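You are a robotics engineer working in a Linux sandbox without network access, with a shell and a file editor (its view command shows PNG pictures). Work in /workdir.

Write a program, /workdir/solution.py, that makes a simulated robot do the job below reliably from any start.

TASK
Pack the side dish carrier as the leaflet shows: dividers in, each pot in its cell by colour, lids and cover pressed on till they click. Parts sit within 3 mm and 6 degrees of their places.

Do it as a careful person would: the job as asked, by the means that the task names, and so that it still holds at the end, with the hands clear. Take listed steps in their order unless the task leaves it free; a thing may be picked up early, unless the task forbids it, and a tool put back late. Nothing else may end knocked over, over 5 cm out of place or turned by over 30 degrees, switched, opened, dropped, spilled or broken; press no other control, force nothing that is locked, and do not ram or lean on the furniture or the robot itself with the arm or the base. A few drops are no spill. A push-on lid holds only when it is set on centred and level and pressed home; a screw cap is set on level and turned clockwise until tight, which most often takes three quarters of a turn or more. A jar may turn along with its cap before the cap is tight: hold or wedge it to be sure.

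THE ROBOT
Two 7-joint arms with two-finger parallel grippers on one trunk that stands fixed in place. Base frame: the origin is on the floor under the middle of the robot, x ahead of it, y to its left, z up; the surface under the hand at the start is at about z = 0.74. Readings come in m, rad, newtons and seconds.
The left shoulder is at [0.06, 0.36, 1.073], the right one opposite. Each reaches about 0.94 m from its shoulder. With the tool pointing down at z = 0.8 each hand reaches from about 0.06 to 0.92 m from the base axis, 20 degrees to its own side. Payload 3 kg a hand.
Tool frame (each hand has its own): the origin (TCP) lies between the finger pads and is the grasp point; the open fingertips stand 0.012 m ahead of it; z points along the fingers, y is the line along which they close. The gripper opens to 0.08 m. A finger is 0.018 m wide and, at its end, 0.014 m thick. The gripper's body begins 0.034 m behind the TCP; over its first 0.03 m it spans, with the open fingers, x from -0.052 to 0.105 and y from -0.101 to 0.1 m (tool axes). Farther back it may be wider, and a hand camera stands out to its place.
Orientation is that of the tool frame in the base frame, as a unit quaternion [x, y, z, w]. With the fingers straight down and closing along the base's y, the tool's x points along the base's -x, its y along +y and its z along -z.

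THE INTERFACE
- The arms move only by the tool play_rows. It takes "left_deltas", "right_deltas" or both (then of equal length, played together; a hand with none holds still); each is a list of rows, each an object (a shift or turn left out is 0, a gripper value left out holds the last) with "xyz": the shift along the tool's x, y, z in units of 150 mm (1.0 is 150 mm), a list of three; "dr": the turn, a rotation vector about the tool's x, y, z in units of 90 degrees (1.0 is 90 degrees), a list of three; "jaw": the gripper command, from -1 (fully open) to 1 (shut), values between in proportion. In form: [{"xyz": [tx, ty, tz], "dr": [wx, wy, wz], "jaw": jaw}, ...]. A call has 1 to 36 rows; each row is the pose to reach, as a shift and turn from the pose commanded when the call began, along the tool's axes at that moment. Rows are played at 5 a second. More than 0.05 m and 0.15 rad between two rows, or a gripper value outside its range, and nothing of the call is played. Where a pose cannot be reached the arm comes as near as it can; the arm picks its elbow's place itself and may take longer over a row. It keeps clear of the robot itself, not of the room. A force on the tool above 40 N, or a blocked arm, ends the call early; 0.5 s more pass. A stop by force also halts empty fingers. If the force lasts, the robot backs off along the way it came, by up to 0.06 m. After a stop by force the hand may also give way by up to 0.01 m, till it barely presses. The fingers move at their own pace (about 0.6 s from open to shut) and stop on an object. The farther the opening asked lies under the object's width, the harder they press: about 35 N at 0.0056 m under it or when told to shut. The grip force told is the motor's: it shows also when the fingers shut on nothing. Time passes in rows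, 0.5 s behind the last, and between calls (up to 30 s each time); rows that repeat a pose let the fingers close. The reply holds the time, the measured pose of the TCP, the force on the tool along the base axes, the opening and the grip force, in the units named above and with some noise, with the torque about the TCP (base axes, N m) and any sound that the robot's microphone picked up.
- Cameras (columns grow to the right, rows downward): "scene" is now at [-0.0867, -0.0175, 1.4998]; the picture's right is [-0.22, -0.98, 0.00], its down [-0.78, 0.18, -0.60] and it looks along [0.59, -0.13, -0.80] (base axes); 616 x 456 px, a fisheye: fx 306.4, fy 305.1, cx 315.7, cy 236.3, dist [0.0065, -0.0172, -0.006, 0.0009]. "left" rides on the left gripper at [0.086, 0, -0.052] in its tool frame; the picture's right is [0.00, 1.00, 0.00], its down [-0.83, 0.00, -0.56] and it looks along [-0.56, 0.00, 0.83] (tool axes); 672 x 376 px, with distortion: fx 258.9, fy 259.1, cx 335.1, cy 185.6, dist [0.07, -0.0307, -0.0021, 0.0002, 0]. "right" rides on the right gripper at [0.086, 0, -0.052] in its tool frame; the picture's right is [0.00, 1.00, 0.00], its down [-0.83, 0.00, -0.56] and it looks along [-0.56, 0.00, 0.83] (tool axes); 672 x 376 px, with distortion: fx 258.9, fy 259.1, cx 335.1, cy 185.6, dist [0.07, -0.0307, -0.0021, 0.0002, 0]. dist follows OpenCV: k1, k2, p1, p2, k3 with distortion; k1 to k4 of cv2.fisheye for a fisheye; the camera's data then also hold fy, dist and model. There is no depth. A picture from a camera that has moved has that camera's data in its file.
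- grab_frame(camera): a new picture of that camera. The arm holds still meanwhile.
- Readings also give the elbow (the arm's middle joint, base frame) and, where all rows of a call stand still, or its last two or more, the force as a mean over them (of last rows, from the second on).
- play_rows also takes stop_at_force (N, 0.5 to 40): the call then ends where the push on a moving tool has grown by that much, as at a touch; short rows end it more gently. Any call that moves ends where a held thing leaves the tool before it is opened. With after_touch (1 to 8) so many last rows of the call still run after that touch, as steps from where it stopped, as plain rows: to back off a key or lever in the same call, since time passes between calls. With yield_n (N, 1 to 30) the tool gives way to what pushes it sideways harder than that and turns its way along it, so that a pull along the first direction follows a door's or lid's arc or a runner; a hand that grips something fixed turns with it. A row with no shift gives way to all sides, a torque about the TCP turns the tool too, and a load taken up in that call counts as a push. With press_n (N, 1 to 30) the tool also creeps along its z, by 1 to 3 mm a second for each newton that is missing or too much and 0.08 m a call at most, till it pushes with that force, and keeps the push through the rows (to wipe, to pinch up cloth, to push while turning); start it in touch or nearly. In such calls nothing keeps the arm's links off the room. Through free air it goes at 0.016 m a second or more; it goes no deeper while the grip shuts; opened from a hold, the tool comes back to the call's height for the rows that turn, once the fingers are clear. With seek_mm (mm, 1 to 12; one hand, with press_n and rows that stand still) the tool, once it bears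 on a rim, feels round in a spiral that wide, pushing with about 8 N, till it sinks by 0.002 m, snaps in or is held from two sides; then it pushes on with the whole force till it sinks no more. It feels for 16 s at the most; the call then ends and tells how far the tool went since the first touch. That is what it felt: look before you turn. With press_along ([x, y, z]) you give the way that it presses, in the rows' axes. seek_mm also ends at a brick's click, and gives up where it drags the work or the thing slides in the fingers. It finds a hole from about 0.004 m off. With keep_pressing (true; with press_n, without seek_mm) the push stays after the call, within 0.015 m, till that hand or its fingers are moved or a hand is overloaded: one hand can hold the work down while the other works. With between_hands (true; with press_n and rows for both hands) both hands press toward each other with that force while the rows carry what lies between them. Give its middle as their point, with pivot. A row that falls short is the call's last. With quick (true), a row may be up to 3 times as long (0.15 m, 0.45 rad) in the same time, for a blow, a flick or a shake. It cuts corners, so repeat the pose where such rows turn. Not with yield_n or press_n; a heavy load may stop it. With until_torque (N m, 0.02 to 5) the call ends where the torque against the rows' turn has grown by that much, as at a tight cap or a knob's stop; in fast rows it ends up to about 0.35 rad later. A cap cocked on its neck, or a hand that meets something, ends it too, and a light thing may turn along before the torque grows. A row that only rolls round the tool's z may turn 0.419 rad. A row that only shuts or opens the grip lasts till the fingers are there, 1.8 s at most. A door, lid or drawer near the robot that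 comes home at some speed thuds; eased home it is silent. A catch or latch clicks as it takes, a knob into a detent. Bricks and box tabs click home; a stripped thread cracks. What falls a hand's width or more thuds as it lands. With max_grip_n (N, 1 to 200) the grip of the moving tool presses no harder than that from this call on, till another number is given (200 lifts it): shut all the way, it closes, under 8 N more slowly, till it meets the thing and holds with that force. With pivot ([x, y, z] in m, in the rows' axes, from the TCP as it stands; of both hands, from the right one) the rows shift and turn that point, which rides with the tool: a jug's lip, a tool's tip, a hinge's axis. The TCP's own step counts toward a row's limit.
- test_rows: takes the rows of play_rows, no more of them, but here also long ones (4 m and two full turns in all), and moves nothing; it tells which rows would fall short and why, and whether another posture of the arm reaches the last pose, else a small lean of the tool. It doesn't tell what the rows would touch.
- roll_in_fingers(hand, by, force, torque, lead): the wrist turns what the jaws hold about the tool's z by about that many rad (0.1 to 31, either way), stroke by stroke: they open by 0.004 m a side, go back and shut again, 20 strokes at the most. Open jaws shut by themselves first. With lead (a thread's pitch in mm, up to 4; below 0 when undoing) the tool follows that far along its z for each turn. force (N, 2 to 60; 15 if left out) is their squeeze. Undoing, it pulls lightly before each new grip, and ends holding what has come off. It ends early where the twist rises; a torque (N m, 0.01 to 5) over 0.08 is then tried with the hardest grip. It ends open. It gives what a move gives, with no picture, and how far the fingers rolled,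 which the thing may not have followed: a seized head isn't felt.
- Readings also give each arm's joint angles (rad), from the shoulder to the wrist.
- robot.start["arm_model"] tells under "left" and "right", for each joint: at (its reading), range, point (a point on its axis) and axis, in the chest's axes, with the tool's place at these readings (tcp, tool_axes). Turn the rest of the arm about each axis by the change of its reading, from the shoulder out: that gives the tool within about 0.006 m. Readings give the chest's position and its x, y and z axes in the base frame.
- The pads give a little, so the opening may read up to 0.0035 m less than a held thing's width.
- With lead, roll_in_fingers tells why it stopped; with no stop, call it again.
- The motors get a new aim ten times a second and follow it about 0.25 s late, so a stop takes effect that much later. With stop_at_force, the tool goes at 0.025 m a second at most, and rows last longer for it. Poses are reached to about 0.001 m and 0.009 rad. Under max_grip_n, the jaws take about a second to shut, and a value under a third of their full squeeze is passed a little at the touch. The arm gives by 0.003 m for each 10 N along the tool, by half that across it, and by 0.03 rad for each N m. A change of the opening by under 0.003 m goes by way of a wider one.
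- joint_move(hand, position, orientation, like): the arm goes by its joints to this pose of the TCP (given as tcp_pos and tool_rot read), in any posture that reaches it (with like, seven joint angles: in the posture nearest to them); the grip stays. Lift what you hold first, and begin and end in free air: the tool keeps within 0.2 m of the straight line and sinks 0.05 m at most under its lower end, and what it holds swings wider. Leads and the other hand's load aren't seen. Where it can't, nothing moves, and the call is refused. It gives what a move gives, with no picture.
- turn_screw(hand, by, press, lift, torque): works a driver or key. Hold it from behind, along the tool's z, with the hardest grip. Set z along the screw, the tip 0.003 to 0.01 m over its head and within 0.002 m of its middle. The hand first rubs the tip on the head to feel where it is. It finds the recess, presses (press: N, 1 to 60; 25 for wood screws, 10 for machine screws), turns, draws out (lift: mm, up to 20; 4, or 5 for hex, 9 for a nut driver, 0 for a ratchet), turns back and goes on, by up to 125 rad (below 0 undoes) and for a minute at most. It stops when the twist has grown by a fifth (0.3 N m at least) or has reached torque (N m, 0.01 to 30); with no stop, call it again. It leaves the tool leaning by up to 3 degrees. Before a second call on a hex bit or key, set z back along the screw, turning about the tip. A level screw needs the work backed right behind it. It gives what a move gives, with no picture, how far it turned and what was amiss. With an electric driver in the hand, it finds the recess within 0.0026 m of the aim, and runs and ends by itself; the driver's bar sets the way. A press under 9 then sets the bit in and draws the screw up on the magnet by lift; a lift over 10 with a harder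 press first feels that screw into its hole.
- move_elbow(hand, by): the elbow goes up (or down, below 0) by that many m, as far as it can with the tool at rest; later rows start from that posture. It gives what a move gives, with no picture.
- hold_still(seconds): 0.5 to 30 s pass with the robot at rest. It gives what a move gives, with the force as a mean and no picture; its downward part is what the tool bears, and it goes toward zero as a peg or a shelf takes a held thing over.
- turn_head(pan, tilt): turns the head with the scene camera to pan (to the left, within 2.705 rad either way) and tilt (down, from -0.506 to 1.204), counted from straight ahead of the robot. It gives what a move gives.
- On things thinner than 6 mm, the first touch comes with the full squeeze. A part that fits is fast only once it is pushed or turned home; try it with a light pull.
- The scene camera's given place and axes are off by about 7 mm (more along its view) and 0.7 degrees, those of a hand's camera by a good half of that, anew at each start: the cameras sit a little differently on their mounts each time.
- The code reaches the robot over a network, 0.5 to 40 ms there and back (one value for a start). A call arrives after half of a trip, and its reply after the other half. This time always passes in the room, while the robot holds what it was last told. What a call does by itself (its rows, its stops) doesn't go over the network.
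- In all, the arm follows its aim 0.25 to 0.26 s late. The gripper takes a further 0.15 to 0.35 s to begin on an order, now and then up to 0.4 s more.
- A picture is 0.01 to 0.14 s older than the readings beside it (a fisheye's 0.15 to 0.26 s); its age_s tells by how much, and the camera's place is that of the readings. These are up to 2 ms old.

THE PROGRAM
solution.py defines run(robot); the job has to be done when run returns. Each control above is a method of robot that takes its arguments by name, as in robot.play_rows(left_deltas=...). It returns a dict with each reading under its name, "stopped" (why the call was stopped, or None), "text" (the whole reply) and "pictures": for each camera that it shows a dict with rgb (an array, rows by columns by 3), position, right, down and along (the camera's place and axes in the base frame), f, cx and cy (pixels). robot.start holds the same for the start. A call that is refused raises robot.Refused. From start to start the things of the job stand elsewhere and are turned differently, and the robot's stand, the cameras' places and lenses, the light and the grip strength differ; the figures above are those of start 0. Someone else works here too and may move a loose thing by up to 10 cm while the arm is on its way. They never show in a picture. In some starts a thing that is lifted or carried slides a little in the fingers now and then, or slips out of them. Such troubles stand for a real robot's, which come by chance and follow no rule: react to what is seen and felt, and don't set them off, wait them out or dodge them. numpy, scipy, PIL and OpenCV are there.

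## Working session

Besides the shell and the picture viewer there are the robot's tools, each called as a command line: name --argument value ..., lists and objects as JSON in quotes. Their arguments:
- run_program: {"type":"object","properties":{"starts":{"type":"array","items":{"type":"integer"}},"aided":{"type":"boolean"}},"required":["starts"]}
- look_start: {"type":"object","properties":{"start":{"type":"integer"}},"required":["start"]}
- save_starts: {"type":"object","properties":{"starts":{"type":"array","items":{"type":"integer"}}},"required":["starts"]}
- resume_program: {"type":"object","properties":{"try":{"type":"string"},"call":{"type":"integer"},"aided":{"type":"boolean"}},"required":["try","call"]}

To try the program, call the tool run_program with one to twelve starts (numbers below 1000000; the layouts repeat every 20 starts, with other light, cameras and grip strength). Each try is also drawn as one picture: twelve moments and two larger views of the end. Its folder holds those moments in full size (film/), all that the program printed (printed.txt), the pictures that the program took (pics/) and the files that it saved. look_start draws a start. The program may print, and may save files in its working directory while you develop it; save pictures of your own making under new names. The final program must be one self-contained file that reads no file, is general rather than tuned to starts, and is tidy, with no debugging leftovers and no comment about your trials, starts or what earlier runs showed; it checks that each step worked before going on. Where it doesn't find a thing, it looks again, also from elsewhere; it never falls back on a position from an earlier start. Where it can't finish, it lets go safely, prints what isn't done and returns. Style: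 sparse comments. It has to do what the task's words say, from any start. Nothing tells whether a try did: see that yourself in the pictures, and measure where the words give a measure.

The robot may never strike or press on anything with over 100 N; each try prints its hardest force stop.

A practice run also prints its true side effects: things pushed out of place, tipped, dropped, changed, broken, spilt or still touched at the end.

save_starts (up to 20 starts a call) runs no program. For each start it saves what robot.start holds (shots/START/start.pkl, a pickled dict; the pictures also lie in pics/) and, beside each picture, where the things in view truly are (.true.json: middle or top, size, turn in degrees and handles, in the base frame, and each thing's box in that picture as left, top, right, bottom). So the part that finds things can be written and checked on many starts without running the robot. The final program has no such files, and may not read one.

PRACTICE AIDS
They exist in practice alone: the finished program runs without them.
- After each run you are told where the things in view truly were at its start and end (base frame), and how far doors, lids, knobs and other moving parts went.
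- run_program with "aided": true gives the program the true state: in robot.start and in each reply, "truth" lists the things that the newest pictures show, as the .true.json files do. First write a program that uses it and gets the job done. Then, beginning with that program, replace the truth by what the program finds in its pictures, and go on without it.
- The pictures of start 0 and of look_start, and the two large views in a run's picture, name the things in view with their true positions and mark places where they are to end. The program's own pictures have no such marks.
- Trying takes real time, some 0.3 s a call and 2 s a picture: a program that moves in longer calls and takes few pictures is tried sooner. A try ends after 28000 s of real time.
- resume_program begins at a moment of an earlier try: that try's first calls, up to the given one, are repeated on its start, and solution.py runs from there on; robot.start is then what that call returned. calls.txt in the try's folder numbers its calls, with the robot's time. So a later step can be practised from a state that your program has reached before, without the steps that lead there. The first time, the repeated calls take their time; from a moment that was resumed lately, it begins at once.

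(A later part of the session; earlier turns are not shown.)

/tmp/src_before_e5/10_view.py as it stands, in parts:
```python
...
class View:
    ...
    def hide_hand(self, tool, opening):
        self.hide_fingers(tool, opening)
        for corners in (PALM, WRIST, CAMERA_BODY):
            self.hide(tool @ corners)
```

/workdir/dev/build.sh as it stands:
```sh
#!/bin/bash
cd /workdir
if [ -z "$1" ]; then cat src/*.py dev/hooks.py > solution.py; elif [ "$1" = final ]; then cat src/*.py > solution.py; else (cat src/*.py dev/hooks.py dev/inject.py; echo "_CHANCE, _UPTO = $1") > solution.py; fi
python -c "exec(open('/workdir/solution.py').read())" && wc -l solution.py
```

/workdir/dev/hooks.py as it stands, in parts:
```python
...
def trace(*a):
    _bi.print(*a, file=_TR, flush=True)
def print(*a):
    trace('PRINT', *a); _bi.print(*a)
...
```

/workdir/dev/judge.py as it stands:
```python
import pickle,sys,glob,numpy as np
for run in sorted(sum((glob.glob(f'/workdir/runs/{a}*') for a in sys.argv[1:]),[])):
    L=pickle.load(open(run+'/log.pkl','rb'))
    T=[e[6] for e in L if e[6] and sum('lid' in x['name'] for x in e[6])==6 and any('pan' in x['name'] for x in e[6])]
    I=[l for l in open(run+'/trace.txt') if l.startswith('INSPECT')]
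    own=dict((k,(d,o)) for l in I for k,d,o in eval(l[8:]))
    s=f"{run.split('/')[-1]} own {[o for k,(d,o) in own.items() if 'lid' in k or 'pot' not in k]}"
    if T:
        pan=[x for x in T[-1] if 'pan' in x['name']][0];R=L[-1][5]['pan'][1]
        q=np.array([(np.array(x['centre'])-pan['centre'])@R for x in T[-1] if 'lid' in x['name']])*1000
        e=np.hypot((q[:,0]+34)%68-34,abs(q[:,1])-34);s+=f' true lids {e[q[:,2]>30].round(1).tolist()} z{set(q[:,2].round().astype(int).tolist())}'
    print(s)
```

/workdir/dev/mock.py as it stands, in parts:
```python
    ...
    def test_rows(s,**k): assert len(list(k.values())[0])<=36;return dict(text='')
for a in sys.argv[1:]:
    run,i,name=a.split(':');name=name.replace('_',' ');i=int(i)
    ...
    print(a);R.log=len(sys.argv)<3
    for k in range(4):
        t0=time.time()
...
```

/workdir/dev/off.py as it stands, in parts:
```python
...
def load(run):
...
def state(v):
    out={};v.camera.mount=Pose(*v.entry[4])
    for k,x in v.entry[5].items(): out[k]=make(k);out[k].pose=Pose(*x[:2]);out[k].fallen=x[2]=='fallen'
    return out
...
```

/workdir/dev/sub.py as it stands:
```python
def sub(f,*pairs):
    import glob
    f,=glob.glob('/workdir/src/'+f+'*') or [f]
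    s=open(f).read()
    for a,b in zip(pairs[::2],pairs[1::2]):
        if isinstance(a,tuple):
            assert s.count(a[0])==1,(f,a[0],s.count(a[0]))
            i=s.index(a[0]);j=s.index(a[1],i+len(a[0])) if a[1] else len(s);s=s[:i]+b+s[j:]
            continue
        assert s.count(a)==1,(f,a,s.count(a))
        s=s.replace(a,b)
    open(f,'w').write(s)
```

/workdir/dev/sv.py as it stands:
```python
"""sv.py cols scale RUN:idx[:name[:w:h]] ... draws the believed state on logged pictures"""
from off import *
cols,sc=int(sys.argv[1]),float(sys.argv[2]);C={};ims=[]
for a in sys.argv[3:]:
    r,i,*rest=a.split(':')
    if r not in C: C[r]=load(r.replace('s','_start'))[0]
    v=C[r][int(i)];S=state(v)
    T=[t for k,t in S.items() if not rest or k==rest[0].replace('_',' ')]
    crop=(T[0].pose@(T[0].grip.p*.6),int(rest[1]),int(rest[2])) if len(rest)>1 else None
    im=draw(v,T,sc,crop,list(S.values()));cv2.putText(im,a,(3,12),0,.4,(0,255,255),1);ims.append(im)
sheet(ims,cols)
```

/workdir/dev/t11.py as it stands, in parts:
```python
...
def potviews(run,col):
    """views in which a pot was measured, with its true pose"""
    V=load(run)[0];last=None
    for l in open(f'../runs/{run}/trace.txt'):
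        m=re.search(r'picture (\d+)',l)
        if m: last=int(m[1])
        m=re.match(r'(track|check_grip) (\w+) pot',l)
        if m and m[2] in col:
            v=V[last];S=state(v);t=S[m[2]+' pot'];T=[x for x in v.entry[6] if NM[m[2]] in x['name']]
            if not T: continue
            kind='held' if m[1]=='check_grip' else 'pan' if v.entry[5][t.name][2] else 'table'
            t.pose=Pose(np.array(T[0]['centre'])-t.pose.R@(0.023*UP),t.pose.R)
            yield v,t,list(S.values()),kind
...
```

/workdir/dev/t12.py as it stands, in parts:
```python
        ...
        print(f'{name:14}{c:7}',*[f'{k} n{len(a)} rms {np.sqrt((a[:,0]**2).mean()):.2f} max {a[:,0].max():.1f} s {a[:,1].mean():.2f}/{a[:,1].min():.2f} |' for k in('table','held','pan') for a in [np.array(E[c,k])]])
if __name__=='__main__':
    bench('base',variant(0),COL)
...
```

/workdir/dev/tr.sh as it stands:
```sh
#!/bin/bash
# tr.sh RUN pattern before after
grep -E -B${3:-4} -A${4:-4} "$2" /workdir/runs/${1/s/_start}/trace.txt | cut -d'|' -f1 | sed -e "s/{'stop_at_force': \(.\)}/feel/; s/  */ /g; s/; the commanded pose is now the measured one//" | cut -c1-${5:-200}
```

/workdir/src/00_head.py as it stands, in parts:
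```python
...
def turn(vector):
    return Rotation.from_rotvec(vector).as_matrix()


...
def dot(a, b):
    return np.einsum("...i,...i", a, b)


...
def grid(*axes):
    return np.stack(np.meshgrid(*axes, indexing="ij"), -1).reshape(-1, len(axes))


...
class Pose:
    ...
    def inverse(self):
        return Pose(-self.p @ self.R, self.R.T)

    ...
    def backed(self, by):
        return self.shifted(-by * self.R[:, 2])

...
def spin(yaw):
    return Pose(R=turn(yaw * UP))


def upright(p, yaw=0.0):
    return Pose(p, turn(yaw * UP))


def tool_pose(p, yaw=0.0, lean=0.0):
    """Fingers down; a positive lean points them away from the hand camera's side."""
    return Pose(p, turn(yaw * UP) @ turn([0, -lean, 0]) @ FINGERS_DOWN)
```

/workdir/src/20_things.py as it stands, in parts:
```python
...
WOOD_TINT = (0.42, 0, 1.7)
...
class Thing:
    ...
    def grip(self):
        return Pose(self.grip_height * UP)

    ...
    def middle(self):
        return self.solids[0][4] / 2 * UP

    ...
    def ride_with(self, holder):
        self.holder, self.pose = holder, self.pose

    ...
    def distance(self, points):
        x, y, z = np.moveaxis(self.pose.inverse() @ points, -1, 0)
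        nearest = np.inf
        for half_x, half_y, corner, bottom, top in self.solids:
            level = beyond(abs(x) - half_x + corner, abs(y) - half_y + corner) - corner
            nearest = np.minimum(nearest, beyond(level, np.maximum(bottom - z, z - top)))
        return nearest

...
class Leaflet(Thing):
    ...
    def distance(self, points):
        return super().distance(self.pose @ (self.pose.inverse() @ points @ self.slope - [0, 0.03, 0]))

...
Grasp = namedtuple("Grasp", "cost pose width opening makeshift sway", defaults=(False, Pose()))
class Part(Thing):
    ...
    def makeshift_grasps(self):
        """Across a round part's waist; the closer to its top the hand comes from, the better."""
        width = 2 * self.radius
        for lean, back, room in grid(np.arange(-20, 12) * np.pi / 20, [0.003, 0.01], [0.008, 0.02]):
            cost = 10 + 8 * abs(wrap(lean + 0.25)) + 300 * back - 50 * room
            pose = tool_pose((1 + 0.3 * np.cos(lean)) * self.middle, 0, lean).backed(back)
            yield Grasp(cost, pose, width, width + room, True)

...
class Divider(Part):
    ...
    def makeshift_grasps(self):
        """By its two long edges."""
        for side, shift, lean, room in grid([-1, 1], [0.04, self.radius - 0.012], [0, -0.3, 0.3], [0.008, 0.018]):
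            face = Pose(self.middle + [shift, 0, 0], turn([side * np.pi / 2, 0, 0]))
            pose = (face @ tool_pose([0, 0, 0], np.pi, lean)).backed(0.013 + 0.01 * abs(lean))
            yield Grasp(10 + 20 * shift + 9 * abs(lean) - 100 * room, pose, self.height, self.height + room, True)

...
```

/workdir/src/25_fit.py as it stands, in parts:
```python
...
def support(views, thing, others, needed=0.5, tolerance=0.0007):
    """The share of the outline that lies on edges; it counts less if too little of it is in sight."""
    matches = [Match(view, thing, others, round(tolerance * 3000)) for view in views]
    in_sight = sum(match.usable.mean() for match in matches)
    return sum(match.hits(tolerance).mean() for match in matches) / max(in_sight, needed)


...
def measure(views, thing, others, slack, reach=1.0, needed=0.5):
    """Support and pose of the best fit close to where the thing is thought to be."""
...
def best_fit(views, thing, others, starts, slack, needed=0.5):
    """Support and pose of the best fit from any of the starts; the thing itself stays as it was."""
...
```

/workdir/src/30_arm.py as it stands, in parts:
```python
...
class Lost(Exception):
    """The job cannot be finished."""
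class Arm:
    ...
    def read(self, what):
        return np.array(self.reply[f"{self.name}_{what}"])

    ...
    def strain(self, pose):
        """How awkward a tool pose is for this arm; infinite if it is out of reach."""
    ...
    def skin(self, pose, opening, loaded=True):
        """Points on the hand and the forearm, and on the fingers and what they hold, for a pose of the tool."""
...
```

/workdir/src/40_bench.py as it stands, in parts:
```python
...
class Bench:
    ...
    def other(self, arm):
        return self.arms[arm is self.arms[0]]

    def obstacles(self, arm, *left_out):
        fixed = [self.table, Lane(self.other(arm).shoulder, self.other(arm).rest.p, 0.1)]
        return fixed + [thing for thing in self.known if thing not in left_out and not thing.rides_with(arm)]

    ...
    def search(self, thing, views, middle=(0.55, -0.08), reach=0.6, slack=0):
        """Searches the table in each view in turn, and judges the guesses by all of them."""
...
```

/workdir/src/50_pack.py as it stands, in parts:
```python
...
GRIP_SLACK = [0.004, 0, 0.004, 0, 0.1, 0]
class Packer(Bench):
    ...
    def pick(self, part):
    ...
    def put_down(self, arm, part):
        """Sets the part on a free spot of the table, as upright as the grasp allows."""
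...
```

View /workdir/dev/m.png

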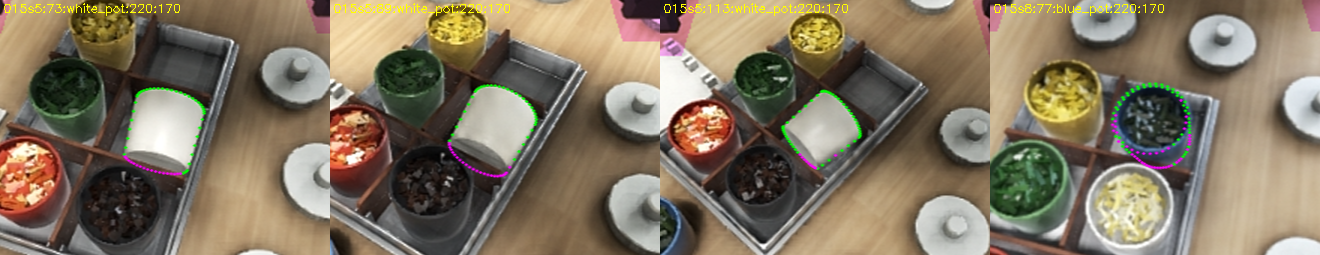

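```bash
cd /workdir/dev && cat > e11.py <<'EOF'
from sub import sub
sub('30',
'''FINGER_SKIN = np.vstack([grid([-0.009, 0.009], [0, 0.014], [0.012]), [0, 0.017, 0], [0, 0.028, -0.025]])''',
'''FINGER_SKIN = np.vstack([grid([-0.009, 0.009], np.linspace(0, 0.014, 6), [0.012]),
                         grid(np.linspace(-0.006, 0.006, 5), [0.014], [0.012]), [0, 0.017, 0], [0, 0.028, -0.025]])''')
sub('20',
'''    def has_tint(self, tint, rivals=(WOOD_TINT,)):''','''    def makeshift_grasps(self):
        """Also by its two ends, to get it out of a cell."""
        yield from super().makeshift_grasps()
        height = 2 * self.middle[2]
        for yaw, lean, back in grid([0, np.pi], [0, -0.3, 0.3], [0.015, 0.025]):
            pose = Pose(self.middle, turn([np.pi / 2, 0, 0])) @ tool_pose([0, 0, 0], yaw, lean)
            yield Grasp(28 + 100 * back + abs(lean), pose.backed(back), height, height + 0.014, True)

    def has_tint(self, tint, rivals=(WOOD_TINT,)):''')
sub('20','for yaw, lean, back in grid([0, np.pi], [0, -0.3, 0.3], [0.015, 0.025]):','for yaw, back in grid([0, np.pi], [0.015, 0.025]):',
'tool_pose([0, 0, 0], yaw, lean)\n            yield Grasp(28 + 100 * back + abs(lean),','tool_pose([0, 0, 0], yaw)\n            yield Grasp(28 + 100 * back,')
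sub('40',
'''            for start in [start @ flip for start in starts for flip in (Pose(), part.flip)]:
                score, pose = best_fit(views, part, self.known, [start], [0.01] * 3 + [0.2] * 3, 1.2)
''','''            starts += [start @ part.flip for start in starts]
            for start in starts + [part.levelled(start) for start in starts if start.tilt < 0.5]:
                slack = [0.01] * 3 + [min(start.tilt, 0.2)] * 2 + [0.2]
                score, pose = best_fit(views, part, self.known, [start], slack, 1.2)
''')
sub('20','''    def offset_from(self, pose):''','''    def levelled(self, pose):
        return upright(pose @ self.grip.p, pose.yaw) @ self.grip.inverse()

    def offset_from(self, pose):''')
sub('50','''upright(thing.pose @ thing.grip.p, thing.pose.yaw) @ thing.grip.inverse(), False''','''thing.levelled(thing.pose), False''')
EOF
python e11.py; python t15.py 015s8:76:blue_pot 015s5:82:white_pot 015s5:106:white_pot; python mock.py 015s5:72:white_pot | cut -c1-90 | head -8;  python mock.py 015s5:88:white_pot 015s5:112:white_pot 015s3:43:yellow_pot 013s2:15:long_divider
```

```text
015s8:76:blue_pot tilt 0: e0.7 t0 s0.96 | e0.8 t1 s0.92 | e0.7 t1 s0.94 | 4s
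015s5:82:white_pot tilt 85: e1.0 t86 s0.89 | e1.0 t86 s0.89 | e1.0 t86 s0.90 | 11s
015s5:106:white_pot tilt 85: e0.9 t86 s0.92 | e124.9 t150 s0.70 | e0.9 t86 s0.92 | 8s
015s5:72:white_pot
   Lost('no hand can take the white pot to its place') 1s
015s5:88:white_pot
   Lost('no hand can take the white pot to its place') 1s
015s5:112:white_pot
   Lost('no hand can take the white pot to its place') 1s
015s3:43:yellow_pot
  left cost 19.2 makeshift True done False 1s
   released at tilt 24.0
  left cost 2.0 makeshift False done True 0s
013s2:15:long_divider
   Lost('no hand can take the long divider to its place') 0s
```

```bash
cd /workdir/dev && cat > e12.py <<'EOF'
from sub import sub
sub('30','''class Arm:''','''class HemmedIn(Lost):
    """No hand can get at a part."""


class Arm:''')
sub('50','''raise Lost(f"no hand can take''','''raise HemmedIn(f"no hand can take''',
'''        else:
            self.pick(part)
        if self.busy.grasp.makeshift:''','''        else:
            try:
                self.pick(part)
            except HemmedIn:
                return self.make_room(part)
        if self.busy.grasp.makeshift:''',
'''    def watch(self, arm, part):''','''    def make_room(self, part):
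        """Takes away the pot or lid that is closest to the part."""
        gaps = {other: other.distance(part.pose @ part.hull).min() for other in self.pots + self.lids
                if other is not part and other.holder not in self.lids}
        nearest = min(gaps, key=gaps.get)
        if gaps[nearest] > 0.04:
            raise Lost(f"no hand can get at the {part.name}")
        nearest.done = False
        self.pick(nearest)
        self.put_down(self.busy, nearest)

    def watch(self, arm, part):''',
'''key=lambda part: (part.holder not in self.arms, part.done))''','''key=lambda part: (part.holder not in self.arms, part.done, not part.fallen))''')
EOF
python e12.py; sed -i 's/for k in range(4)/for k in range(6)/' mock.py; python mock.py 015s5:72:white_pot 015s5:112:white_pot;  ./build.sh
```

```text
015s5:72:white_pot
  right cost 2.0 makeshift False done False 2s
  right cost 1.0 makeshift False done False 2s
  right cost 0.0 makeshift False done False 1s
   Lost('no hand can get at the white pot') 1s
015s5:112:white_pot
  right cost 1.0 makeshift False done False 2s
  right cost 30.5 makeshift True done False 1s
   released at tilt 90.0
  left cost 0.0 makeshift False done True 0s
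1571 solution.py
```

```bash
cd /workdir/dev && cat > /tmp/d.py <<'EOF'
import sys;sys.argv=['',"015s5:72:white_pot","015s5:72:white_pot"]
exec(open('mock.py').read().replace('for a in sys.argv[1:]','for a in sys.argv[2:]'))
print(t.pose@t.middle*1000,t.pose.R[:,2])
for g in list(t.makeshift_grasps())[-3::2]:
  for arm in P.arms:
    tool=min((t.pose@spin(y)@g.pose for y in t.pick_spins),key=lambda p:p.R[2,2]);h,f=arm.skin(tool,g.opening)
    print(arm.name,tool.p*1000,arm.strain(tool),[(o.name,round(o.gaps(h).min()*1000,1),round(o.gaps(f).min()*1000,1)) for o in P.obstacles(arm,t) if min(o.gaps(h).min(),o.gaps(f).min())<.003])
EOF
cp /tmp/d.py d.py; python d.py | sed 's/np.float64//g' | tail -5
```

```text
[514.45 -66.97 768.85] [ 0.08 -0.99  0.11]
right [512.13 -64.3  793.6 ] 0.9943595448429958 [('left short divider', (46.6), (-0.7))]
left [512.13 -64.3  793.6 ] 0.7998873586734203 [('left short divider', (46.6), (-0.7))]
right [512.13 -64.3  793.6 ] 0.04820563565028535 [('left short divider', (46.6), (-0.7))]
left [512.13 -64.3  793.6 ] 0.10392201872485995 [('left short divider', (46.6), (-0.7))]
```

```bash
cd /workdir/dev && rm d.py && sed -i 's/\[0.015, 0.025\]):/[0.015, 0.024, 0.029]):/' ../src/20_things.py && python mock.py 015s5:72:white_pot 015s5:88:white_pot && ./build.sh
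```

```text
015s5:72:white_pot
  right cost 2.0 makeshift False done False 2s
  right cost 30.9 makeshift True done False 1s
   released at tilt 90.0
  left cost 0.0 makeshift False done True 0s
015s5:88:white_pot
  right cost 2.0 makeshift False done False 2s
  right cost 30.9 makeshift True done False 1s
   released at tilt 90.0
  left cost 0.0 makeshift False done True 0s
1571 solution.py
```

run_program --starts '[40,46,49,51,52,53,54,55,56,57,58,59]'

```text
start 40: the program ran to its end; ended at 484 s after 307 calls; force stops 0; side effects: none; picture: runs/016_start40/film.png
truly, at the start (base frame, m): carrier pan middle [0.493, -0.119, 0.753], turned -91.0 degrees; long divider middle [0.671, -0.113, 0.762], turned -97.0 degrees; short divider middle [0.612, -0.106, 0.762], turned -97.0 degrees; short divider middle [0.641, -0.109, 0.762], turned -97.0 degrees; kimchi pot middle [0.426, 0.188, 0.763], turned 175.0 degrees; spinach pot middle [0.681, 0.051, 0.763], turned -150.0 degrees; pickled radish pot middle [0.58, 0.286, 0.763], turned 68.0 degrees; black bean pot middle [0.403, 0.075, 0.763], turned -108.0 degrees; bean sprout pot middle [0.614, 0.172, 0.763], turned 113.0 degrees; seaweed pot middle [0.553, 0.085, 0.763], turned 21.0 degrees; pot lid middle [0.356, -0.02, 0.751], turned -106.0 degrees; pot lid middle [0.349, -0.111, 0.751], turned 82.0 degrees; pot lid middle [0.358, -0.2, 0.751], turned 150.0 degrees; pot lid middle [0.413, -0.298, 0.751], turned 91.0 degrees; pot lid middle [0.513, -0.287, 0.751], turned 97.0 degrees; pot lid middle [0.677, -0.289, 0.751], turned 80.0 degrees
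truly, at the end (base frame, m): carrier pan middle [0.493, -0.119, 0.753], turned -91.0 degrees; carrier cover middle [0.493, -0.119, 0.798], turned 89.0 degrees; brown carton back bottom flap middle [0.606, 0.725, 0.751], turned to 0.0 degrees (shut 90.0, open 0.0)
truly, parts that move: brown carton back bottom flap turns from 90 (shut) to 0 (open) degrees: 0 at the start, 0 to 0 on the way, 0 at the end
Trying again: the red pot is not between the fingers.
The carrier is packed.

start 46: the program ran to its end; ended at 452 s after 295 calls; force stops 0; side effects: none; picture: runs/016_start46/film.png
truly, at the start (base frame, m): carrier pan middle [0.551, -0.03, 0.753], turned -89.0 degrees; long divider middle [0.728, -0.003, 0.762], turned -75.0 degrees; short divider middle [0.67, -0.018, 0.762], turned -75.0 degrees; short divider middle [0.699, -0.01, 0.762], turned -75.0 degrees; kimchi pot middle [0.446, 0.297, 0.763], turned -70.0 degrees; spinach pot middle [0.699, 0.175, 0.763], turned -89.0 degrees; pickled radish pot middle [0.555, 0.292, 0.763], turned 17.0 degrees; black bean pot middle [0.417, 0.196, 0.763], turned 82.0 degrees; bean sprout pot middle [0.724, 0.257, 0.763], turned -82.0 degrees; seaweed pot middle [0.618, 0.168, 0.763], turned -40.0 degrees; pot lid middle [0.418, 0.102, 0.751], turned -41.0 degrees; pot lid middle [0.403, -0.023, 0.751], turned 49.0 degrees; pot lid middle [0.368, -0.177, 0.751], turned 119.0 degrees; pot lid middle [0.473, -0.203, 0.751], turned 88.0 degrees; pot lid middle [0.569, -0.212, 0.751], turned 95.0 degrees; pot lid middle [0.682, -0.319, 0.751], turned 167.0 degrees
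truly, at the end (base frame, m): carrier pan middle [0.551, -0.03, 0.753], turned -89.0 degrees; carrier cover middle [0.551, -0.03, 0.798], turned -89.0 degrees
The carrier is packed.

start 49: the program ran to its end; ended at 469 s after 301 calls; force stops 0; side effects: none; picture: runs/016_start49/film.png
truly, at the start (base frame, m): carrier pan middle [0.605, -0.17, 0.753], turned -90.0 degrees; long divider middle [0.792, -0.193, 0.762], turned -95.0 degrees; short divider middle [0.732, -0.188, 0.762], turned -95.0 degrees; short divider middle [0.762, -0.19, 0.762], turned -95.0 degrees; kimchi pot middle [0.463, 0.138, 0.763], turned 26.0 degrees; spinach pot middle [0.725, -0.041, 0.763], turned 83.0 degrees; pickled radish pot middle [0.567, 0.114, 0.763], turned -69.0 degrees; black bean pot middle [0.522, 0.037, 0.763], turned 88.0 degrees; bean sprout pot middle [0.691, 0.21, 0.763], turned 38.0 degrees; seaweed pot middle [0.704, 0.033, 0.763], turned -99.0 degrees; pot lid middle [0.473, -0.073, 0.751], turned -129.0 degrees; pot lid middle [0.479, -0.167, 0.751], turned 92.0 degrees; pot lid middle [0.452, -0.26, 0.751], turned -61.0 degrees; pot lid middle [0.539, -0.363, 0.751], turned 67.0 degrees; pot lid middle [0.625, -0.328, 0.751], turned 92.0 degrees; pot lid middle [0.769, -0.351, 0.751], turned 40.0 degrees
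truly, at the end (base frame, m): carrier pan middle [0.605, -0.17, 0.753], turned -90.0 degrees; carrier cover middle [0.605, -0.17, 0.798], turned 90.0 degrees
The carrier is packed.

start 51: the program ran to its end; ended at 499 s after 310 calls; force stops 0; side effects: none; picture: runs/016_start51/film.png
truly, at the start (base frame, m): carrier pan middle [0.605, -0.184, 0.753], turned -88.0 degrees; long divider middle [0.779, -0.131, 0.762], turned -83.0 degrees; short divider middle [0.72, -0.138, 0.762], turned -83.0 degrees; short divider middle [0.75, -0.135, 0.762], turned -83.0 degrees; kimchi pot middle [0.5, 0.201, 0.763], turned -142.0 degrees; spinach pot middle [0.689, 0.022, 0.763], turned -76.0 degrees; pickled radish pot middle [0.612, 0.119, 0.763], turned -147.0 degrees; black bean pot middle [0.51, 0.0, 0.763], turned -176.0 degrees; bean sprout pot middle [0.635, 0.25, 0.763], turned -167.0 degrees; seaweed pot middle [0.606, -0.028, 0.763], turned 83.0 degrees; pot lid middle [0.475, -0.078, 0.751], turned 90.0 degrees; pot lid middle [0.458, -0.172, 0.751], turned 112.0 degrees; pot lid middle [0.454, -0.298, 0.751], turned 75.0 degrees; pot lid middle [0.535, -0.345, 0.751], turned 90.0 degrees; pot lid middle [0.61, -0.34, 0.751], turned 91.0 degrees; pot lid middle [0.764, -0.344, 0.751], turned 89.0 degrees
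truly, at the end (base frame, m): carrier pan middle [0.606, -0.184, 0.753], turned -88.0 degrees; carrier cover middle [0.606, -0.184, 0.798], turned 92.0 degrees
Trying again: the black pot is not between the fingers.
The carrier is packed.

start 52: the program ran to its end; ended at 507 s after 331 calls; force stops 0; side effects: none; picture: runs/016_start52/film.png
truly, at the start (base frame, m): carrier pan middle [0.6, 0.033, 0.753], turned -90.0 degrees; long divider middle [0.769, 0.052, 0.762], turned -85.0 degrees; short divider middle [0.71, 0.046, 0.762], turned -85.0 degrees; short divider middle [0.739, 0.049, 0.762], turned -85.0 degrees; kimchi pot middle [0.55, 0.329, 0.763], turned 118.0 degrees; spinach pot middle [0.701, 0.23, 0.763], turned -72.0 degrees; pickled radish pot middle [0.631, 0.35, 0.763], turned -173.0 degrees; black bean pot middle [0.526, 0.237, 0.763], turned -60.0 degrees; bean sprout pot middle [0.821, 0.389, 0.763], turned 4.0 degrees; seaweed pot middle [0.615, 0.21, 0.763], turned -102.0 degrees; pot lid middle [0.432, 0.203, 0.751], turned 44.0 degrees; pot lid middle [0.463, 0.08, 0.751], turned 77.0 degrees; pot lid middle [0.453, -0.02, 0.751], turned -16.0 degrees; pot lid middle [0.548, -0.177, 0.751], turned 97.0 degrees; pot lid middle [0.65, -0.191, 0.751], turned 104.0 degrees; pot lid middle [0.778, -0.172, 0.751], turned -84.0 degrees
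truly, at the end (base frame, m): carrier pan middle [0.6, 0.033, 0.753], turned -90.0 degrees; carrier cover middle [0.6, 0.033, 0.798], turned -90.0 degrees
Trying again: the lid of the yellow pot is not between the fingers.
Trying again: the lid of the white pot has left the fingers.
The carrier is packed.

start 53: the program ran to its end; ended at 516 s after 331 calls; force stops 1, the hardest at 40 N; side effects: none; picture: runs/016_start53/film.png
truly, at the start (base frame, m): carrier pan middle [0.447, -0.059, 0.753], turned -81.0 degrees; long divider middle [0.634, -0.048, 0.762], turned -85.0 degrees; short divider middle [0.574, -0.053, 0.762], turned -85.0 degrees; short divider middle [0.604, -0.051, 0.762], turned -85.0 degrees; kimchi pot middle [0.338, 0.242, 0.763], turned 172.0 degrees; spinach pot middle [0.599, 0.125, 0.763], turned 108.0 degrees; pickled radish pot middle [0.436, 0.222, 0.763], turned -105.0 degrees; black bean pot middle [0.315, 0.143, 0.763], turned -78.0 degrees; bean sprout pot middle [0.606, 0.231, 0.763], turned -72.0 degrees; seaweed pot middle [0.445, 0.106, 0.763], turned 95.0 degrees; pot lid middle [0.283, 0.04, 0.751], turned -110.0 degrees; pot lid middle [0.289, -0.049, 0.751], turned 87.0 degrees; pot lid middle [0.294, -0.242, 0.751], turned -152.0 degrees; pot lid middle [0.387, -0.291, 0.751], turned 102.0 degrees; pot lid middle [0.473, -0.255, 0.751], turned 77.0 degrees; pot lid middle [0.593, -0.204, 0.751], turned 94.0 degrees
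truly, at the end (base frame, m): carrier pan middle [0.447, -0.058, 0.753], turned -81.0 degrees; carrier cover middle [0.447, -0.058, 0.798], turned 99.0 degrees; brown carton right bottom flap middle [0.56, 0.74, 0.744], turned to -0.0 degrees (shut 90.0, open 0.0); brown carton back bottom flap middle [0.556, 0.775, 0.751], turned to 0.0 degrees (shut 90.0, open 0.0); red tape gun middle [0.658, 0.557, 0.769], turned 6.0 degrees; brown carton right wall middle [0.65, 0.74, 0.744], turned to 2.0 degrees (shut 90.0, open 0.0)
truly, parts that move: brown carton right bottom flap turns from 90 (shut) to 0 (open) degrees: -0 at the start, -0 to -0 on the way, -0 at the end; brown carton back bottom flap turns from 90 (shut) to 0 (open) degrees: 0 at the start, 0 to 0 on the way, 0 at the end; brown carton right wall turns from 90 (shut) to 0 (open) degrees: 2 at the start, 2 to 2 on the way, 2 at the end
Trying again: the red pot is not between the fingers.
Trying again: the green pot has left the fingers.
The carrier is packed.

start 54: the program ran to its end; ended at 469 s after 297 calls; force stops 0; side effects: none; picture: runs/016_start54/film.png
truly, at the start (base frame, m): carrier pan middle [0.505, -0.005, 0.753], turned -90.0 degrees; long divider middle [0.685, 0.003, 0.762], turned -74.0 degrees; short divider middle [0.627, -0.013, 0.762], turned -74.0 degrees; short divider middle [0.656, -0.005, 0.762], turned -74.0 degrees; kimchi pot middle [0.428, 0.318, 0.763], turned -155.0 degrees; spinach pot middle [0.615, 0.179, 0.763], turned 7.0 degrees; pickled radish pot middle [0.674, 0.353, 0.763], turned 108.0 degrees; black bean pot middle [0.373, 0.184, 0.763], turned 114.0 degrees; bean sprout pot middle [0.614, 0.26, 0.763], turned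 -18.0 degrees; seaweed pot middle [0.48, 0.21, 0.763], turned -104.0 degrees; pot lid middle [0.349, 0.092, 0.751], turned 103.0 degrees; pot lid middle [0.367, -0.01, 0.751], turned 89.0 degrees; pot lid middle [0.344, -0.133, 0.751], turned 92.0 degrees; pot lid middle [0.445, -0.187, 0.751], turned 98.0 degrees; pot lid middle [0.53, -0.183, 0.751], turned 93.0 degrees; pot lid middle [0.672, -0.157, 0.751], turned 124.0 degrees
truly, at the end (base frame, m): carrier pan middle [0.505, -0.005, 0.753], turned -90.0 degrees; carrier cover middle [0.505, -0.005, 0.798], turned 90.0 degrees
The carrier is packed.

start 55: the program ran to its end; ended at 465 s after 295 calls; force stops 0; side effects: none; picture: runs/016_start55/film.png
truly, at the start (base frame, m): carrier pan middle [0.493, -0.043, 0.753], turned -93.0 degrees; long divider middle [0.677, -0.071, 0.762], turned -87.0 degrees; short divider middle [0.617, -0.074, 0.762], turned -87.0 degrees; short divider middle [0.647, -0.073, 0.762], turned -87.0 degrees; kimchi pot middle [0.405, 0.286, 0.763], turned 113.0 degrees; spinach pot middle [0.656, 0.094, 0.763], turned -87.0 degrees; pickled radish pot middle [0.483, 0.218, 0.763], turned 2.0 degrees; black bean pot middle [0.4, 0.143, 0.763], turned -85.0 degrees; bean sprout pot middle [0.583, 0.247, 0.763], turned 120.0 degrees; seaweed pot middle [0.488, 0.133, 0.763], turned -71.0 degrees; pot lid middle [0.322, 0.039, 0.751], turned -125.0 degrees; pot lid middle [0.307, -0.068, 0.751], turned 167.0 degrees; pot lid middle [0.34, -0.201, 0.751], turned 96.0 degrees; pot lid middle [0.432, -0.206, 0.751], turned 82.0 degrees; pot lid middle [0.558, -0.219, 0.751], turned 170.0 degrees; pot lid middle [0.649, -0.224, 0.751],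 turned 167.0 degrees
truly, at the end (base frame, m): carrier pan middle [0.494, -0.043, 0.753], turned -93.0 degrees; carrier cover middle [0.494, -0.043, 0.798], turned -93.0 degrees; brown carton right bottom flap middle [0.61, 0.74, 0.744], turned to -0.0 degrees (shut 90.0, open 0.0); brown carton back bottom flap middle [0.606, 0.775, 0.751], turned to 0.0 degrees (shut 90.0, open 0.0)
truly, parts that move: brown carton right bottom flap turns from 90 (shut) to 0 (open) degrees: -0 at the start, -0 to -0 on the way, -0 at the end; brown carton back bottom flap turns from 90 (shut) to 0 (open) degrees: 0 at the start, 0 to 0 on the way, 0 at the end
The carrier is packed.

start 56: the program ran to its end; ended at 480 s after 298 calls; force stops 0; side effects: none; picture: runs/016_start56/film.png
truly, at the start (base frame, m): carrier pan middle [0.605, -0.02, 0.753], turned -90.0 degrees; long divider middle [0.804, -0.067, 0.762], turned -84.0 degrees; short divider middle [0.744, -0.073, 0.762], turned -84.0 degrees; short divider middle [0.774, -0.07, 0.762], turned -84.0 degrees; kimchi pot middle [0.531, 0.366, 0.763], turned 173.0 degrees; spinach pot middle [0.746, 0.103, 0.763], turned 60.0 degrees; pickled radish pot middle [0.722, 0.343, 0.763], turned -23.0 degrees; black bean pot middle [0.498, 0.202, 0.763], turned -122.0 degrees; bean sprout pot middle [0.596, 0.263, 0.763], turned 173.0 degrees; seaweed pot middle [0.644, 0.145, 0.763], turned -12.0 degrees; pot lid middle [0.454, 0.109, 0.751], turned 77.0 degrees; pot lid middle [0.445, -0.025, 0.751], turned 86.0 degrees; pot lid middle [0.44, -0.125, 0.751], turned -151.0 degrees; pot lid middle [0.544, -0.202, 0.751], turned 88.0 degrees; pot lid middle [0.639, -0.183, 0.751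], turned 112.0 degrees; pot lid middle [0.732, -0.234, 0.751], turned 88.0 degrees
truly, at the end (base frame, m): carrier pan middle [0.606, -0.019, 0.753], turned -90.0 degrees; carrier cover middle [0.606, -0.019, 0.798], turned 90.0 degrees
The carrier is packed.

start 57: the program ran to its end; ended at 476 s after 294 calls; force stops 0; side effects: none; picture: runs/016_start57/film.png
truly, at the start (base frame, m): carrier pan middle [0.506, -0.074, 0.753], turned -88.0 degrees; long divider middle [0.701, -0.14, 0.762], turned -80.0 degrees; short divider middle [0.642, -0.15, 0.762], turned -80.0 degrees; short divider middle [0.672, -0.145, 0.762], turned -80.0 degrees; kimchi pot middle [0.392, 0.219, 0.763], turned -94.0 degrees; spinach pot middle [0.627, 0.096, 0.763], turned -24.0 degrees; pickled radish pot middle [0.477, 0.221, 0.763], turned -110.0 degrees; black bean pot middle [0.39, 0.126, 0.763], turned -175.0 degrees; bean sprout pot middle [0.623, 0.192, 0.763], turned -85.0 degrees; seaweed pot middle [0.531, 0.129, 0.763], turned 176.0 degrees; pot lid middle [0.327, 0.039, 0.751], turned -127.0 degrees; pot lid middle [0.369, -0.058, 0.751], turned -114.0 degrees; pot lid middle [0.363, -0.159, 0.751], turned -106.0 degrees; pot lid middle [0.416, -0.289, 0.751], turned 92.0 degrees; pot lid middle [0.511, -0.256, 0.751], turned 99.0 degrees; pot lid middle [0.627, -0.288, 0.751], turned -68.0 degrees
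truly, at the end (base frame, m): carrier pan middle [0.506, -0.074, 0.753], turned -88.0 degrees; carrier cover middle [0.506, -0.074, 0.798], turned 92.0 degrees; brown carton back bottom flap middle [0.606, 0.775, 0.751], turned to 0.0 degrees (shut 90.0, open 0.0)
truly, parts that move: brown carton back bottom flap turns from 90 (shut) to 0 (open) degrees: 0 at the start, 0 to 0 on the way, 0 at the end
The carrier is packed.

start 58: the program ran to its end; ended at 471 s after 300 calls; force stops 0; side effects: none; picture: runs/016_start58/film.png
truly, at the start (base frame, m): carrier pan middle [0.593, -0.12, 0.753], turned -92.0 degrees; long divider middle [0.809, -0.104, 0.762], turned -91.0 degrees; short divider middle [0.749, -0.103, 0.762], turned -91.0 degrees; short divider middle [0.779, -0.103, 0.762], turned -91.0 degrees; kimchi pot middle [0.5, 0.206, 0.763], turned -113.0 degrees; spinach pot middle [0.746, 0.035, 0.763], turned 68.0 degrees; pickled radish pot middle [0.577, 0.287, 0.763], turned 77.0 degrees; black bean pot middle [0.507, 0.095, 0.763], turned -176.0 degrees; bean sprout pot middle [0.721, 0.137, 0.763], turned -134.0 degrees; seaweed pot middle [0.644, 0.034, 0.763], turned 2.0 degrees; pot lid middle [0.456, -0.009, 0.751], turned 69.0 degrees; pot lid middle [0.454, -0.133, 0.751], turned 86.0 degrees; pot lid middle [0.458, -0.216, 0.751], turned 99.0 degrees; pot lid middle [0.54, -0.318, 0.751], turned 75.0 degrees; pot lid middle [0.639, -0.316, 0.751], turned 101.0 degrees; pot lid middle [0.746, -0.235, 0.751], turned 119.0 degrees
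truly, at the end (base frame, m): carrier pan middle [0.593, -0.12, 0.753], turned -92.0 degrees; carrier cover middle [0.593, -0.12, 0.798], turned 88.0 degrees
The carrier is packed.

start 59: the program ran to its end; ended at 595 s after 347 calls; force stops 0; side effects: none; picture: runs/016_start59/film.png
truly, at the start (base frame, m): carrier pan middle [0.609, -0.136, 0.753], turned -88.0 degrees; long divider middle [0.782, -0.146, 0.762], turned -93.0 degrees; short divider middle [0.722, -0.142, 0.762], turned -93.0 degrees; short divider middle [0.752, -0.144, 0.762], turned -93.0 degrees; kimchi pot middle [0.532, 0.176, 0.763], turned 71.0 degrees; spinach pot middle [0.769, 0.041, 0.763], turned -112.0 degrees; pickled radish pot middle [0.631, 0.244, 0.763], turned -61.0 degrees; black bean pot middle [0.466, 0.075, 0.763], turned 121.0 degrees; bean sprout pot middle [0.761, 0.162, 0.763], turned 154.0 degrees; seaweed pot middle [0.679, 0.036, 0.763], turned 129.0 degrees; pot lid middle [0.481, -0.031, 0.751], turned 82.0 degrees; pot lid middle [0.427, -0.117, 0.751], turned 111.0 degrees; pot lid middle [0.441, -0.233, 0.751], turned 17.0 degrees; pot lid middle [0.511, -0.333, 0.751], turned 111.0 degrees; pot lid middle [0.61, -0.306, 0.751], turned 65.0 degrees; pot lid middle [0.765, -0.323, 0.751], turned 176.0 degrees
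truly, at the end (base frame, m): carrier pan middle [0.601, -0.133, 0.753], turned -88.0 degrees; carrier cover middle [0.601, -0.133, 0.798], turned 92.0 degrees
Trying again: the long divider is not where it was.
The long divider sits 11 mm off in the fingers.
The carrier is packed.
```

```bash
cd /workdir/dev; cp ../solution.py fallback_016.py; python judge.py 016; grep -h -B6 -A3 -E "stopped.*(force|40)" ../runs/016_start53/trace.txt | grep -v TOUCH | cut -d'|' -f1 | sed 's/  */ /g' | cut -c1-260 | head -20; echo; ./tr.sh 016s59 'long divider is not where' 17 0 190
```

```text
016_start40 own [1.1, 1.4, 1.6, 0.7, 1.2, 0.5, 0.7, 0.8, 0.8, 0.7]
016_start46 own [0.2, 1.0, 1.0, 0.7, 1.2, 0.8, 1.2, 0.2, 1.2, 0.6]
016_start49 own [1.0, 0.9, 0.8, 1.2, 0.5, 1.1, 1.3, 0.6, 0.5, 0.8]
016_start51 own [0.9, 0.9, 0.6, 0.6, 1.1, 1.0, 0.4, 0.8, 0.4, 0.9]
016_start52 own [1.5, 1.4, 1.5, 1.2, 0.2, 0.7, 0.5, 0.7, 0.6, 0.7]
016_start53 own [1.4, 1.3, 1.1, 1.4, 1.2, 0.9, 1.5, 0.6, 1.1, 1.1]
016_start54 own [0.4, 0.8, 1.4, 0.6, 0.9, 0.5, 1.0, 0.3, 0.8, 0.9]
016_start55 own [1.2, 1.0, 1.7, 1.8, 1.0, 1.9, 0.7, 0.7, 1.0, 1.0]
016_start56 own [0.7, 1.1, 1.3, 1.2, 0.4, 0.5, 1.1, 0.7, 0.1, 0.8]
016_start57 own [1.0, 1.1, 0.8, 0.8, 0.9, 1.1, 0.4, 0.7, 1.2, 1.2]
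016_start58 own [0.7, 1.2, 1.1, 0.9, 0.5, 1.4, 0.5, 0.4, 0.5, 1.4]
016_start59 own [0.5, 1.6, 1.3, 0.8, 1.2, 0.5, 1.1, 1.3, 0.7, 1.2]
 #213 picture 68 right
track lid of the red pot None 1.00->1.00 fit 1.00 [-0. -0.5 0. ] [0 0 0] at [ 0.3864 -0.2919 0.74 ] y-0.000 moved 0.5 0s
 #214 t340.8 r n4 [ 0.3941 -0.2923 0.7943] y-0.00 e[ 1.7 -0.4 0.2] [-2 -8 -4] F[-1.1, -0.1, 0.1] w0.045 
 #216 picture 69 right
gone? lid of the red pot False sight 0.62 share 1.00
 #217 t345.1 r n3 [ 0.3873 -0.2919 0.7639] y-0.00 e[ 0.2 -0.1 0.3] [ -2 -11 -4] F[-0.3, 0.0, 0.7] w0.0146 {'max_grip_n': 30} stopped in row 1 (right hand): the force on the tool passed its limit at 40 N (the readings are from after the stop); the commanded pos
 #218 t346.5 r n4 [ 0.3867 -0.2921 0.7785] y-0.00 e[-0.4 -0.2 -0.4] [ -2 -11 -4] F[0.5, -0.7, -0.6] w0.0146 {'stops so far': '1, the hardest at 40 N'} 
 #219 t350.5 r n17 [0.4702 0.0157 0.8312] y0.43 e[ 0.7 0.4 -0.2] [-4 -8 -2] F[-1.3, 0.0, -0.3] w0.0146 {'stops so far': '1, the hardest at 40 N'} 
 #220 picture 70 right

 #35 picture 14 right
gone? long divider False sight 0.44 share 0.81
 #36 t92.8 r n3 [ 0.7793 -0.1453 0.777 ] y1.49 e[ 0.3 -0.2 0.1] [-2 -1 -2] F[1.4, -0.7, 0.1] w0.0026 {'max_grip_n': 30} 
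 #37 t94.1 r n4 [ 0.7769 -0.1447 0.7914] y1.50 e[ 0.2 0.2 -0.3] [-4 -3 1] F[0.7, 0.3, -0.4] w0.0026 
 #38 t97.0 r n12 [ 0.6084 -0.1357 0.8245] y1.61 e[-1.1 0.2 0.2] [4 2 1] F[0.0, 0.8, 0.5] w0.0026 
 #39 picture 15 right
 #40 picture 16 left
gone? pan False sight 1.25 share 0.91
check_grip long divider True 0.81->0.81 fit 0.74 [ 0.7 -0. 0.4] [ 0 -15 0] at [ 0.6083 -0.1352 0.7922] y1.613 moved 0.0 0s
 #41 t98.3 r n3 [ 0.6096 -0.1356 0.8157] y1.61 e[ 0.1 0.3 -0.6] [4 2 1] F[0.7, 0.3, 0.2] w0.0026 
 #42 t101.4 r n12 [ 0.6097 -0.1359 0.776 ] y1.61 e[0.2 0. 4.7] [4 2 1] F[0.2, 0.8, -0.3] w0.0026 feel TOUCH 
 #43 t102.8 r n2 [ 0.6097 -0.1359 0.7759] y1.61 e[ 0. 0. -0.1] [4 1 1] F[0.1, -0.8, 0.3] w0.0116 
 #44 t104.1 r n4 [ 0.6098 -0.1367 0.8054] y1.61 e[ 0.1 -0.8 -0.5] [4 1 1] F[0.3, 0.5, 0.2] w0.0116 
 #45 t105.6 r n5 [ 0.6098 -0.1275 0.9307] y1.61 e[ 0.6 -0.3 -0.8] [ 2 -3 -3] F[-0.3, 0.2, -0.1] w0.0802 
 #46 picture 17 right
 #47 picture 18 left
track pan None 0.92->0.92 fit 0.92 [ 0.1 -0.5 0. ] [0 0 0] at [ 0.6096 -0.1361 0.74 ] y1.612 moved 0.6 0s
PRINT Trying again: the long divider is not where it was.
```

```bash
cd /workdir/dev && ./tr.sh 016s59 'long divider is not where' 0 62 170 | grep -v picture | grep -E -v "^ #.*w0.0(79|8)" | head -28; python sv.py 3 1.5 016s59:17:long_divider:290:220 016s59:18:long_divider:290:220 016s59:20:long_divider:290:220; grep -h "^track.*divider.*0.74[34]" ../runs/01[256]*/trace.txt | awk '{for(i=1;i<=NF;i++) if($i=="fit") print $2, $(i+1)}' | sort | awk '{a[$1]=a[$1]" "$2} END{for(k in a) print k,a[k]}'
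```

```text
PRINT Trying again: the long divider is not where it was.
detect long divider False 0.65->0.65 at [ 0.6096 -0.1361 0.744 ] y-1.529 moved 0.0 1s
FALLEN long divider False pics [19, 20, 21] s 0.40 at [ 0.6096 -0.1361 0.761 ] 7s
detect long divider False 0.62->0.62 at [ 0.6096 -0.1361 0.744 ] y-1.529 moved 0.0 1s
FALLEN long divider True pics [22, 23, 24] s 0.58 at [ 0.7418 -0.1085 0.7714] 7s
FALLEN long divider True pics [25, 26, 27] s 0.72 at [ 0.6082 -0.145 0.7626] 7s
PLAN long divider right cost 0.0 [ 0. 0. 32.] [0. 0. 0.] open 0.013 makeshift False yaw 0.00 1s
 #69 t162.8 r n19 [ 0.6167 -0.1447 0.806 ] y1.61 e[ 0.2 0.1 -0.9] [-3 2 -1] F[-0.9, 0.2, 0.3] w0.0127 
 #70 t165.0 r n8 [ 0.6109 -0.1448 0.7774] y1.61 e[-0. 0.2 0. ] [-3 2 -1] F[0.1, -0.2, 1.0] w0.0127 feel 
 #71 t166.5 r n3 [ 0.6113 -0.1446 0.778 ] y1.61 e[0.4 0.3 0.6] [-2 -7 -1] F[1.4, -1.4, 1.1] w0.0031 {'max_grip_n': 30} 
 #72 t167.8 r n4 [ 0.6131 -0.1445 0.791 ] y1.61 e[-0.6 0.2 -1.3] [-11 -4 -3] F[0.0, 0.5, -2.0] w0.0027 
 #73 t170.6 r n11 [ 0.6527 -0.1753 0.9547] y2.39 e[1.2 0.2 0.1] [-3 2 0] F[-0.4, -0.3, 0.2] w0.0021 
 #75 t174.0 r n13 [ 0.5729 -0.1812 0.9549] y0.88 e[-0.3 -0.5 0.3] [ 2 -2 -3] F[1.2, 0.0, -0.9] w0.0021 
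 #77 t177.2 r n13 [ 0.5618 -0.1024 0.9551] y-0.61 e[-0.7 0.6 0.5] [-1 -3 5] F[-1.1, -0.4, -0.5] w0.0021 
detect pan True 0.44->0.88 at [ 0.6048 -0.1365 0.74 ] y1.636 moved 7.7 1s
 #80 t185.8 r n19 [ 0.6048 -0.1361 0.8237] y1.63 e[ 0. 0. -1.] [ 3 0 -5] F[-0.8, 0.7, 0.0] w0.0021 
gone? pan False sight 1.26 share 0.90
PRINT The long divider sits 11 mm off in the fingers.
check_grip long divider False 0.42->0.87 fit 0.87 [10. 0. -2.] [ 0 55 0] at [ 0.6043 -0.1282 0.7891] y1.632 moved 11.0 0s
 #83 t187.3 r n4 [ 0.6051 -0.1466 0.8681] y1.63 e[-0.3 -0.4 -0. ] [-3 2 -2] F[0.5, -0.3, -0.5] w0.0021 
gone? pan False sight 1.54 share 0.94
check_grip long divider True 0.75->0.75 fit 0.78 [0. 0. 0.4] [ 0 10 0] at [ 0.6044 -0.137 0.8339] y1.635 moved 0.0 0s
 #86 t189.2 r n6 [ 0.6055 -0.1458 0.8181] y1.63 e[ 0.1 0.4 -0. ] [-3 2 -2] F[-0.3, -1.4, -0.6] w0.0021 
 #87 t191.1 r n12 [ 0.6053 -0.146 0.7984] y1.63 e[-0.1 0.2 25.3] [-3 2 -2] F[0.2, 1.4, -0.3] w0.0021 feel TOUCH 
 #88 t210.1 r n10 [ 0.6018 -0.1419 0.7777] y1.61 e[ -3.5 4.1 -20.7] [ 1 2 -27] F[-3.2, 5.6, 8.3] w0.0024 {'press_n': 10, 'seek_mm': 4} {'the right tool went since the fir
 #89 t212.2 r n2 [ 0.6015 -0.1424 0.7778] y1.61 e[-0.3 -0.5 0.1] [ 3 0 -28] F[0.0, -1.3, 0.2] w0.0125 
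 #90 t213.6 r n4 [ 0.6027 -0.1449 0.8043] y1.61 e[ 1.2 -2.5 -3.5] [ 3 0 -26] F[0.4, 0.7, -0.6] w0.0125 
track pan None 0.20->0.94 fit 0.94 [-3.7 3. 0. ] [ 0 0 -28] at [ 0.6011 -0.1335 0.74 ] y1.608 moved 8.5 0s
left  0.67 0.80 0.89 0.90 0.90 0.90 0.93 0.93 0.93 0.95 0.96 0.96 0.97 0.97 0.97 1.00
right  0.88 0.89 0.90 0.93 0.94 0.96 0.97 0.98 0.99 0.99
long  0.55 0.70 0.75 0.77 0.79 0.83 0.89 0.89 0.90 0.92 0.92 0.96 0.99 0.99 0.99 0.99 0.99
```

View /workdir/dev/m.png

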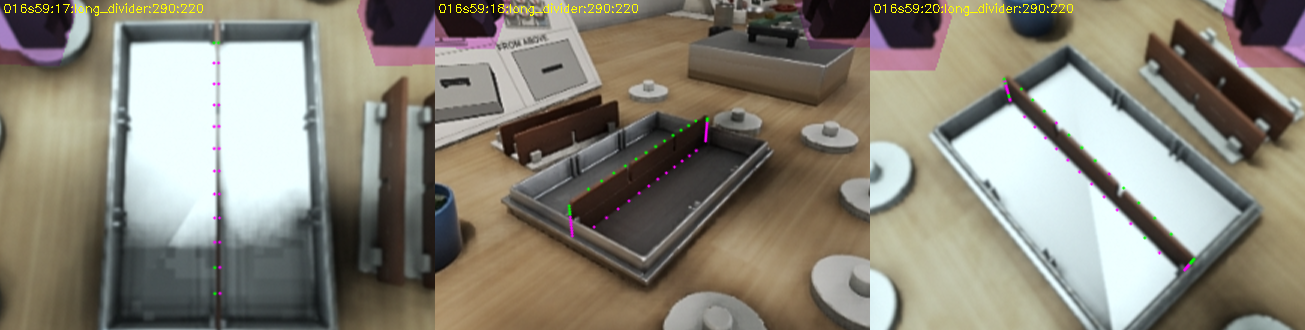

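```bash
cd /workdir/dev && cat > t17.py <<'EOF'
from off import *
import re,collections
class A(Arm):
    def __init__(s,p): s.p=p
    pose=property(lambda s:s.p)
def cases(pat,what):
  for run in sorted(glob.glob('../runs/'+pat)):
    V=load(run.split('/')[-1])[0];seen=set()
    for l in open(run+'/trace.txt'):
        m=re.search(r'picture (\d+)',l)
        if m: last=int(m[1])
        m=re.match(rf'(track|check_grip|PRINT Trying again: the) ([\w ]*?{what})',l)
        if not m or V[last].hand==V[last-1].hand: continue
        vs=[V[last-1],V[last]];state(vs[1]);S=state(vs[0]);t=S[m[2]];h=vs[0].entry[5][t.name][2]
        if not h or (h,t.name) in seen: continue
        seen.add((h,t.name));t.ride_with(S['pan'] if h=='pan' else A(vs[0].tool));vs[1].hide_hand(vs[0].tool,.08 if h=='pan' else t.width)
        yield run.split('/')[-1].replace('_start','s')+f':{last-1}',vs,t,list(S.values()),'pan' if h=='pan' else 'held'
if __name__=='__main__':
  import off
  D=list(cases('01[1256]*','divider'));c0=off.contrast
  def mixed(w): return lambda ch,cu: np.where(cu.any(-1),np.maximum(dot(ch,cu),0)+w*c0(ch,0*cu)*(dot(ch,cu)>-2),c0(ch,cu))
  for name,cue,con in (('brown',(0,-2,0),c0),('any',(0,0,0),c0),('mix.15',(0,-2,0),mixed(.15)),('mix.3',(0,-2,0),mixed(.3))):
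    off.FROM_BROWN=cue;off.contrast=con;E=collections.defaultdict(list);odd=[]
    for tag,vs,t,S,k in D:
        s,p=measure(vs,t,S,t.seat_slack) if k=='pan' else measure(vs,t,[],GRIP_SLACK,2,.3)
        o=t.offset_from(p)*1000;b=support(vs,t,[],.3,.001)
        if o>(3 if k=='pan' else 1.5) and (k=='pan' or s>b+.15) or s<.55: odd.append(f'{tag} {k} {o:.1f} {b:.2f}>{s:.2f}')
        else: E[k].append((o,s))
    print(name,*[f'{k} n{len(a)} off {np.percentile(np.array(a)[:,0],[50,90,100])} s {np.percentile(np.array(a)[:,1],[0,10,50])}' for k,a in E.items()]);print('    ',odd)
EOF
python t17.py
```

```text
Traceback (most recent call last):
  File "/workdir/dev/t17.py", line 20, in <module>
    D=list(cases('01[1256]*','divider'));c0=off.contrast
  File "/workdir/dev/t17.py", line 14, in cases
    vs=[V[last-1],V[last]];state(vs[1]);S=state(vs[0]);t=S[m[2]];h=vs[0].entry[5][t.name][2]
                                                         ~^^^^^^
KeyError: 'long divider'
```

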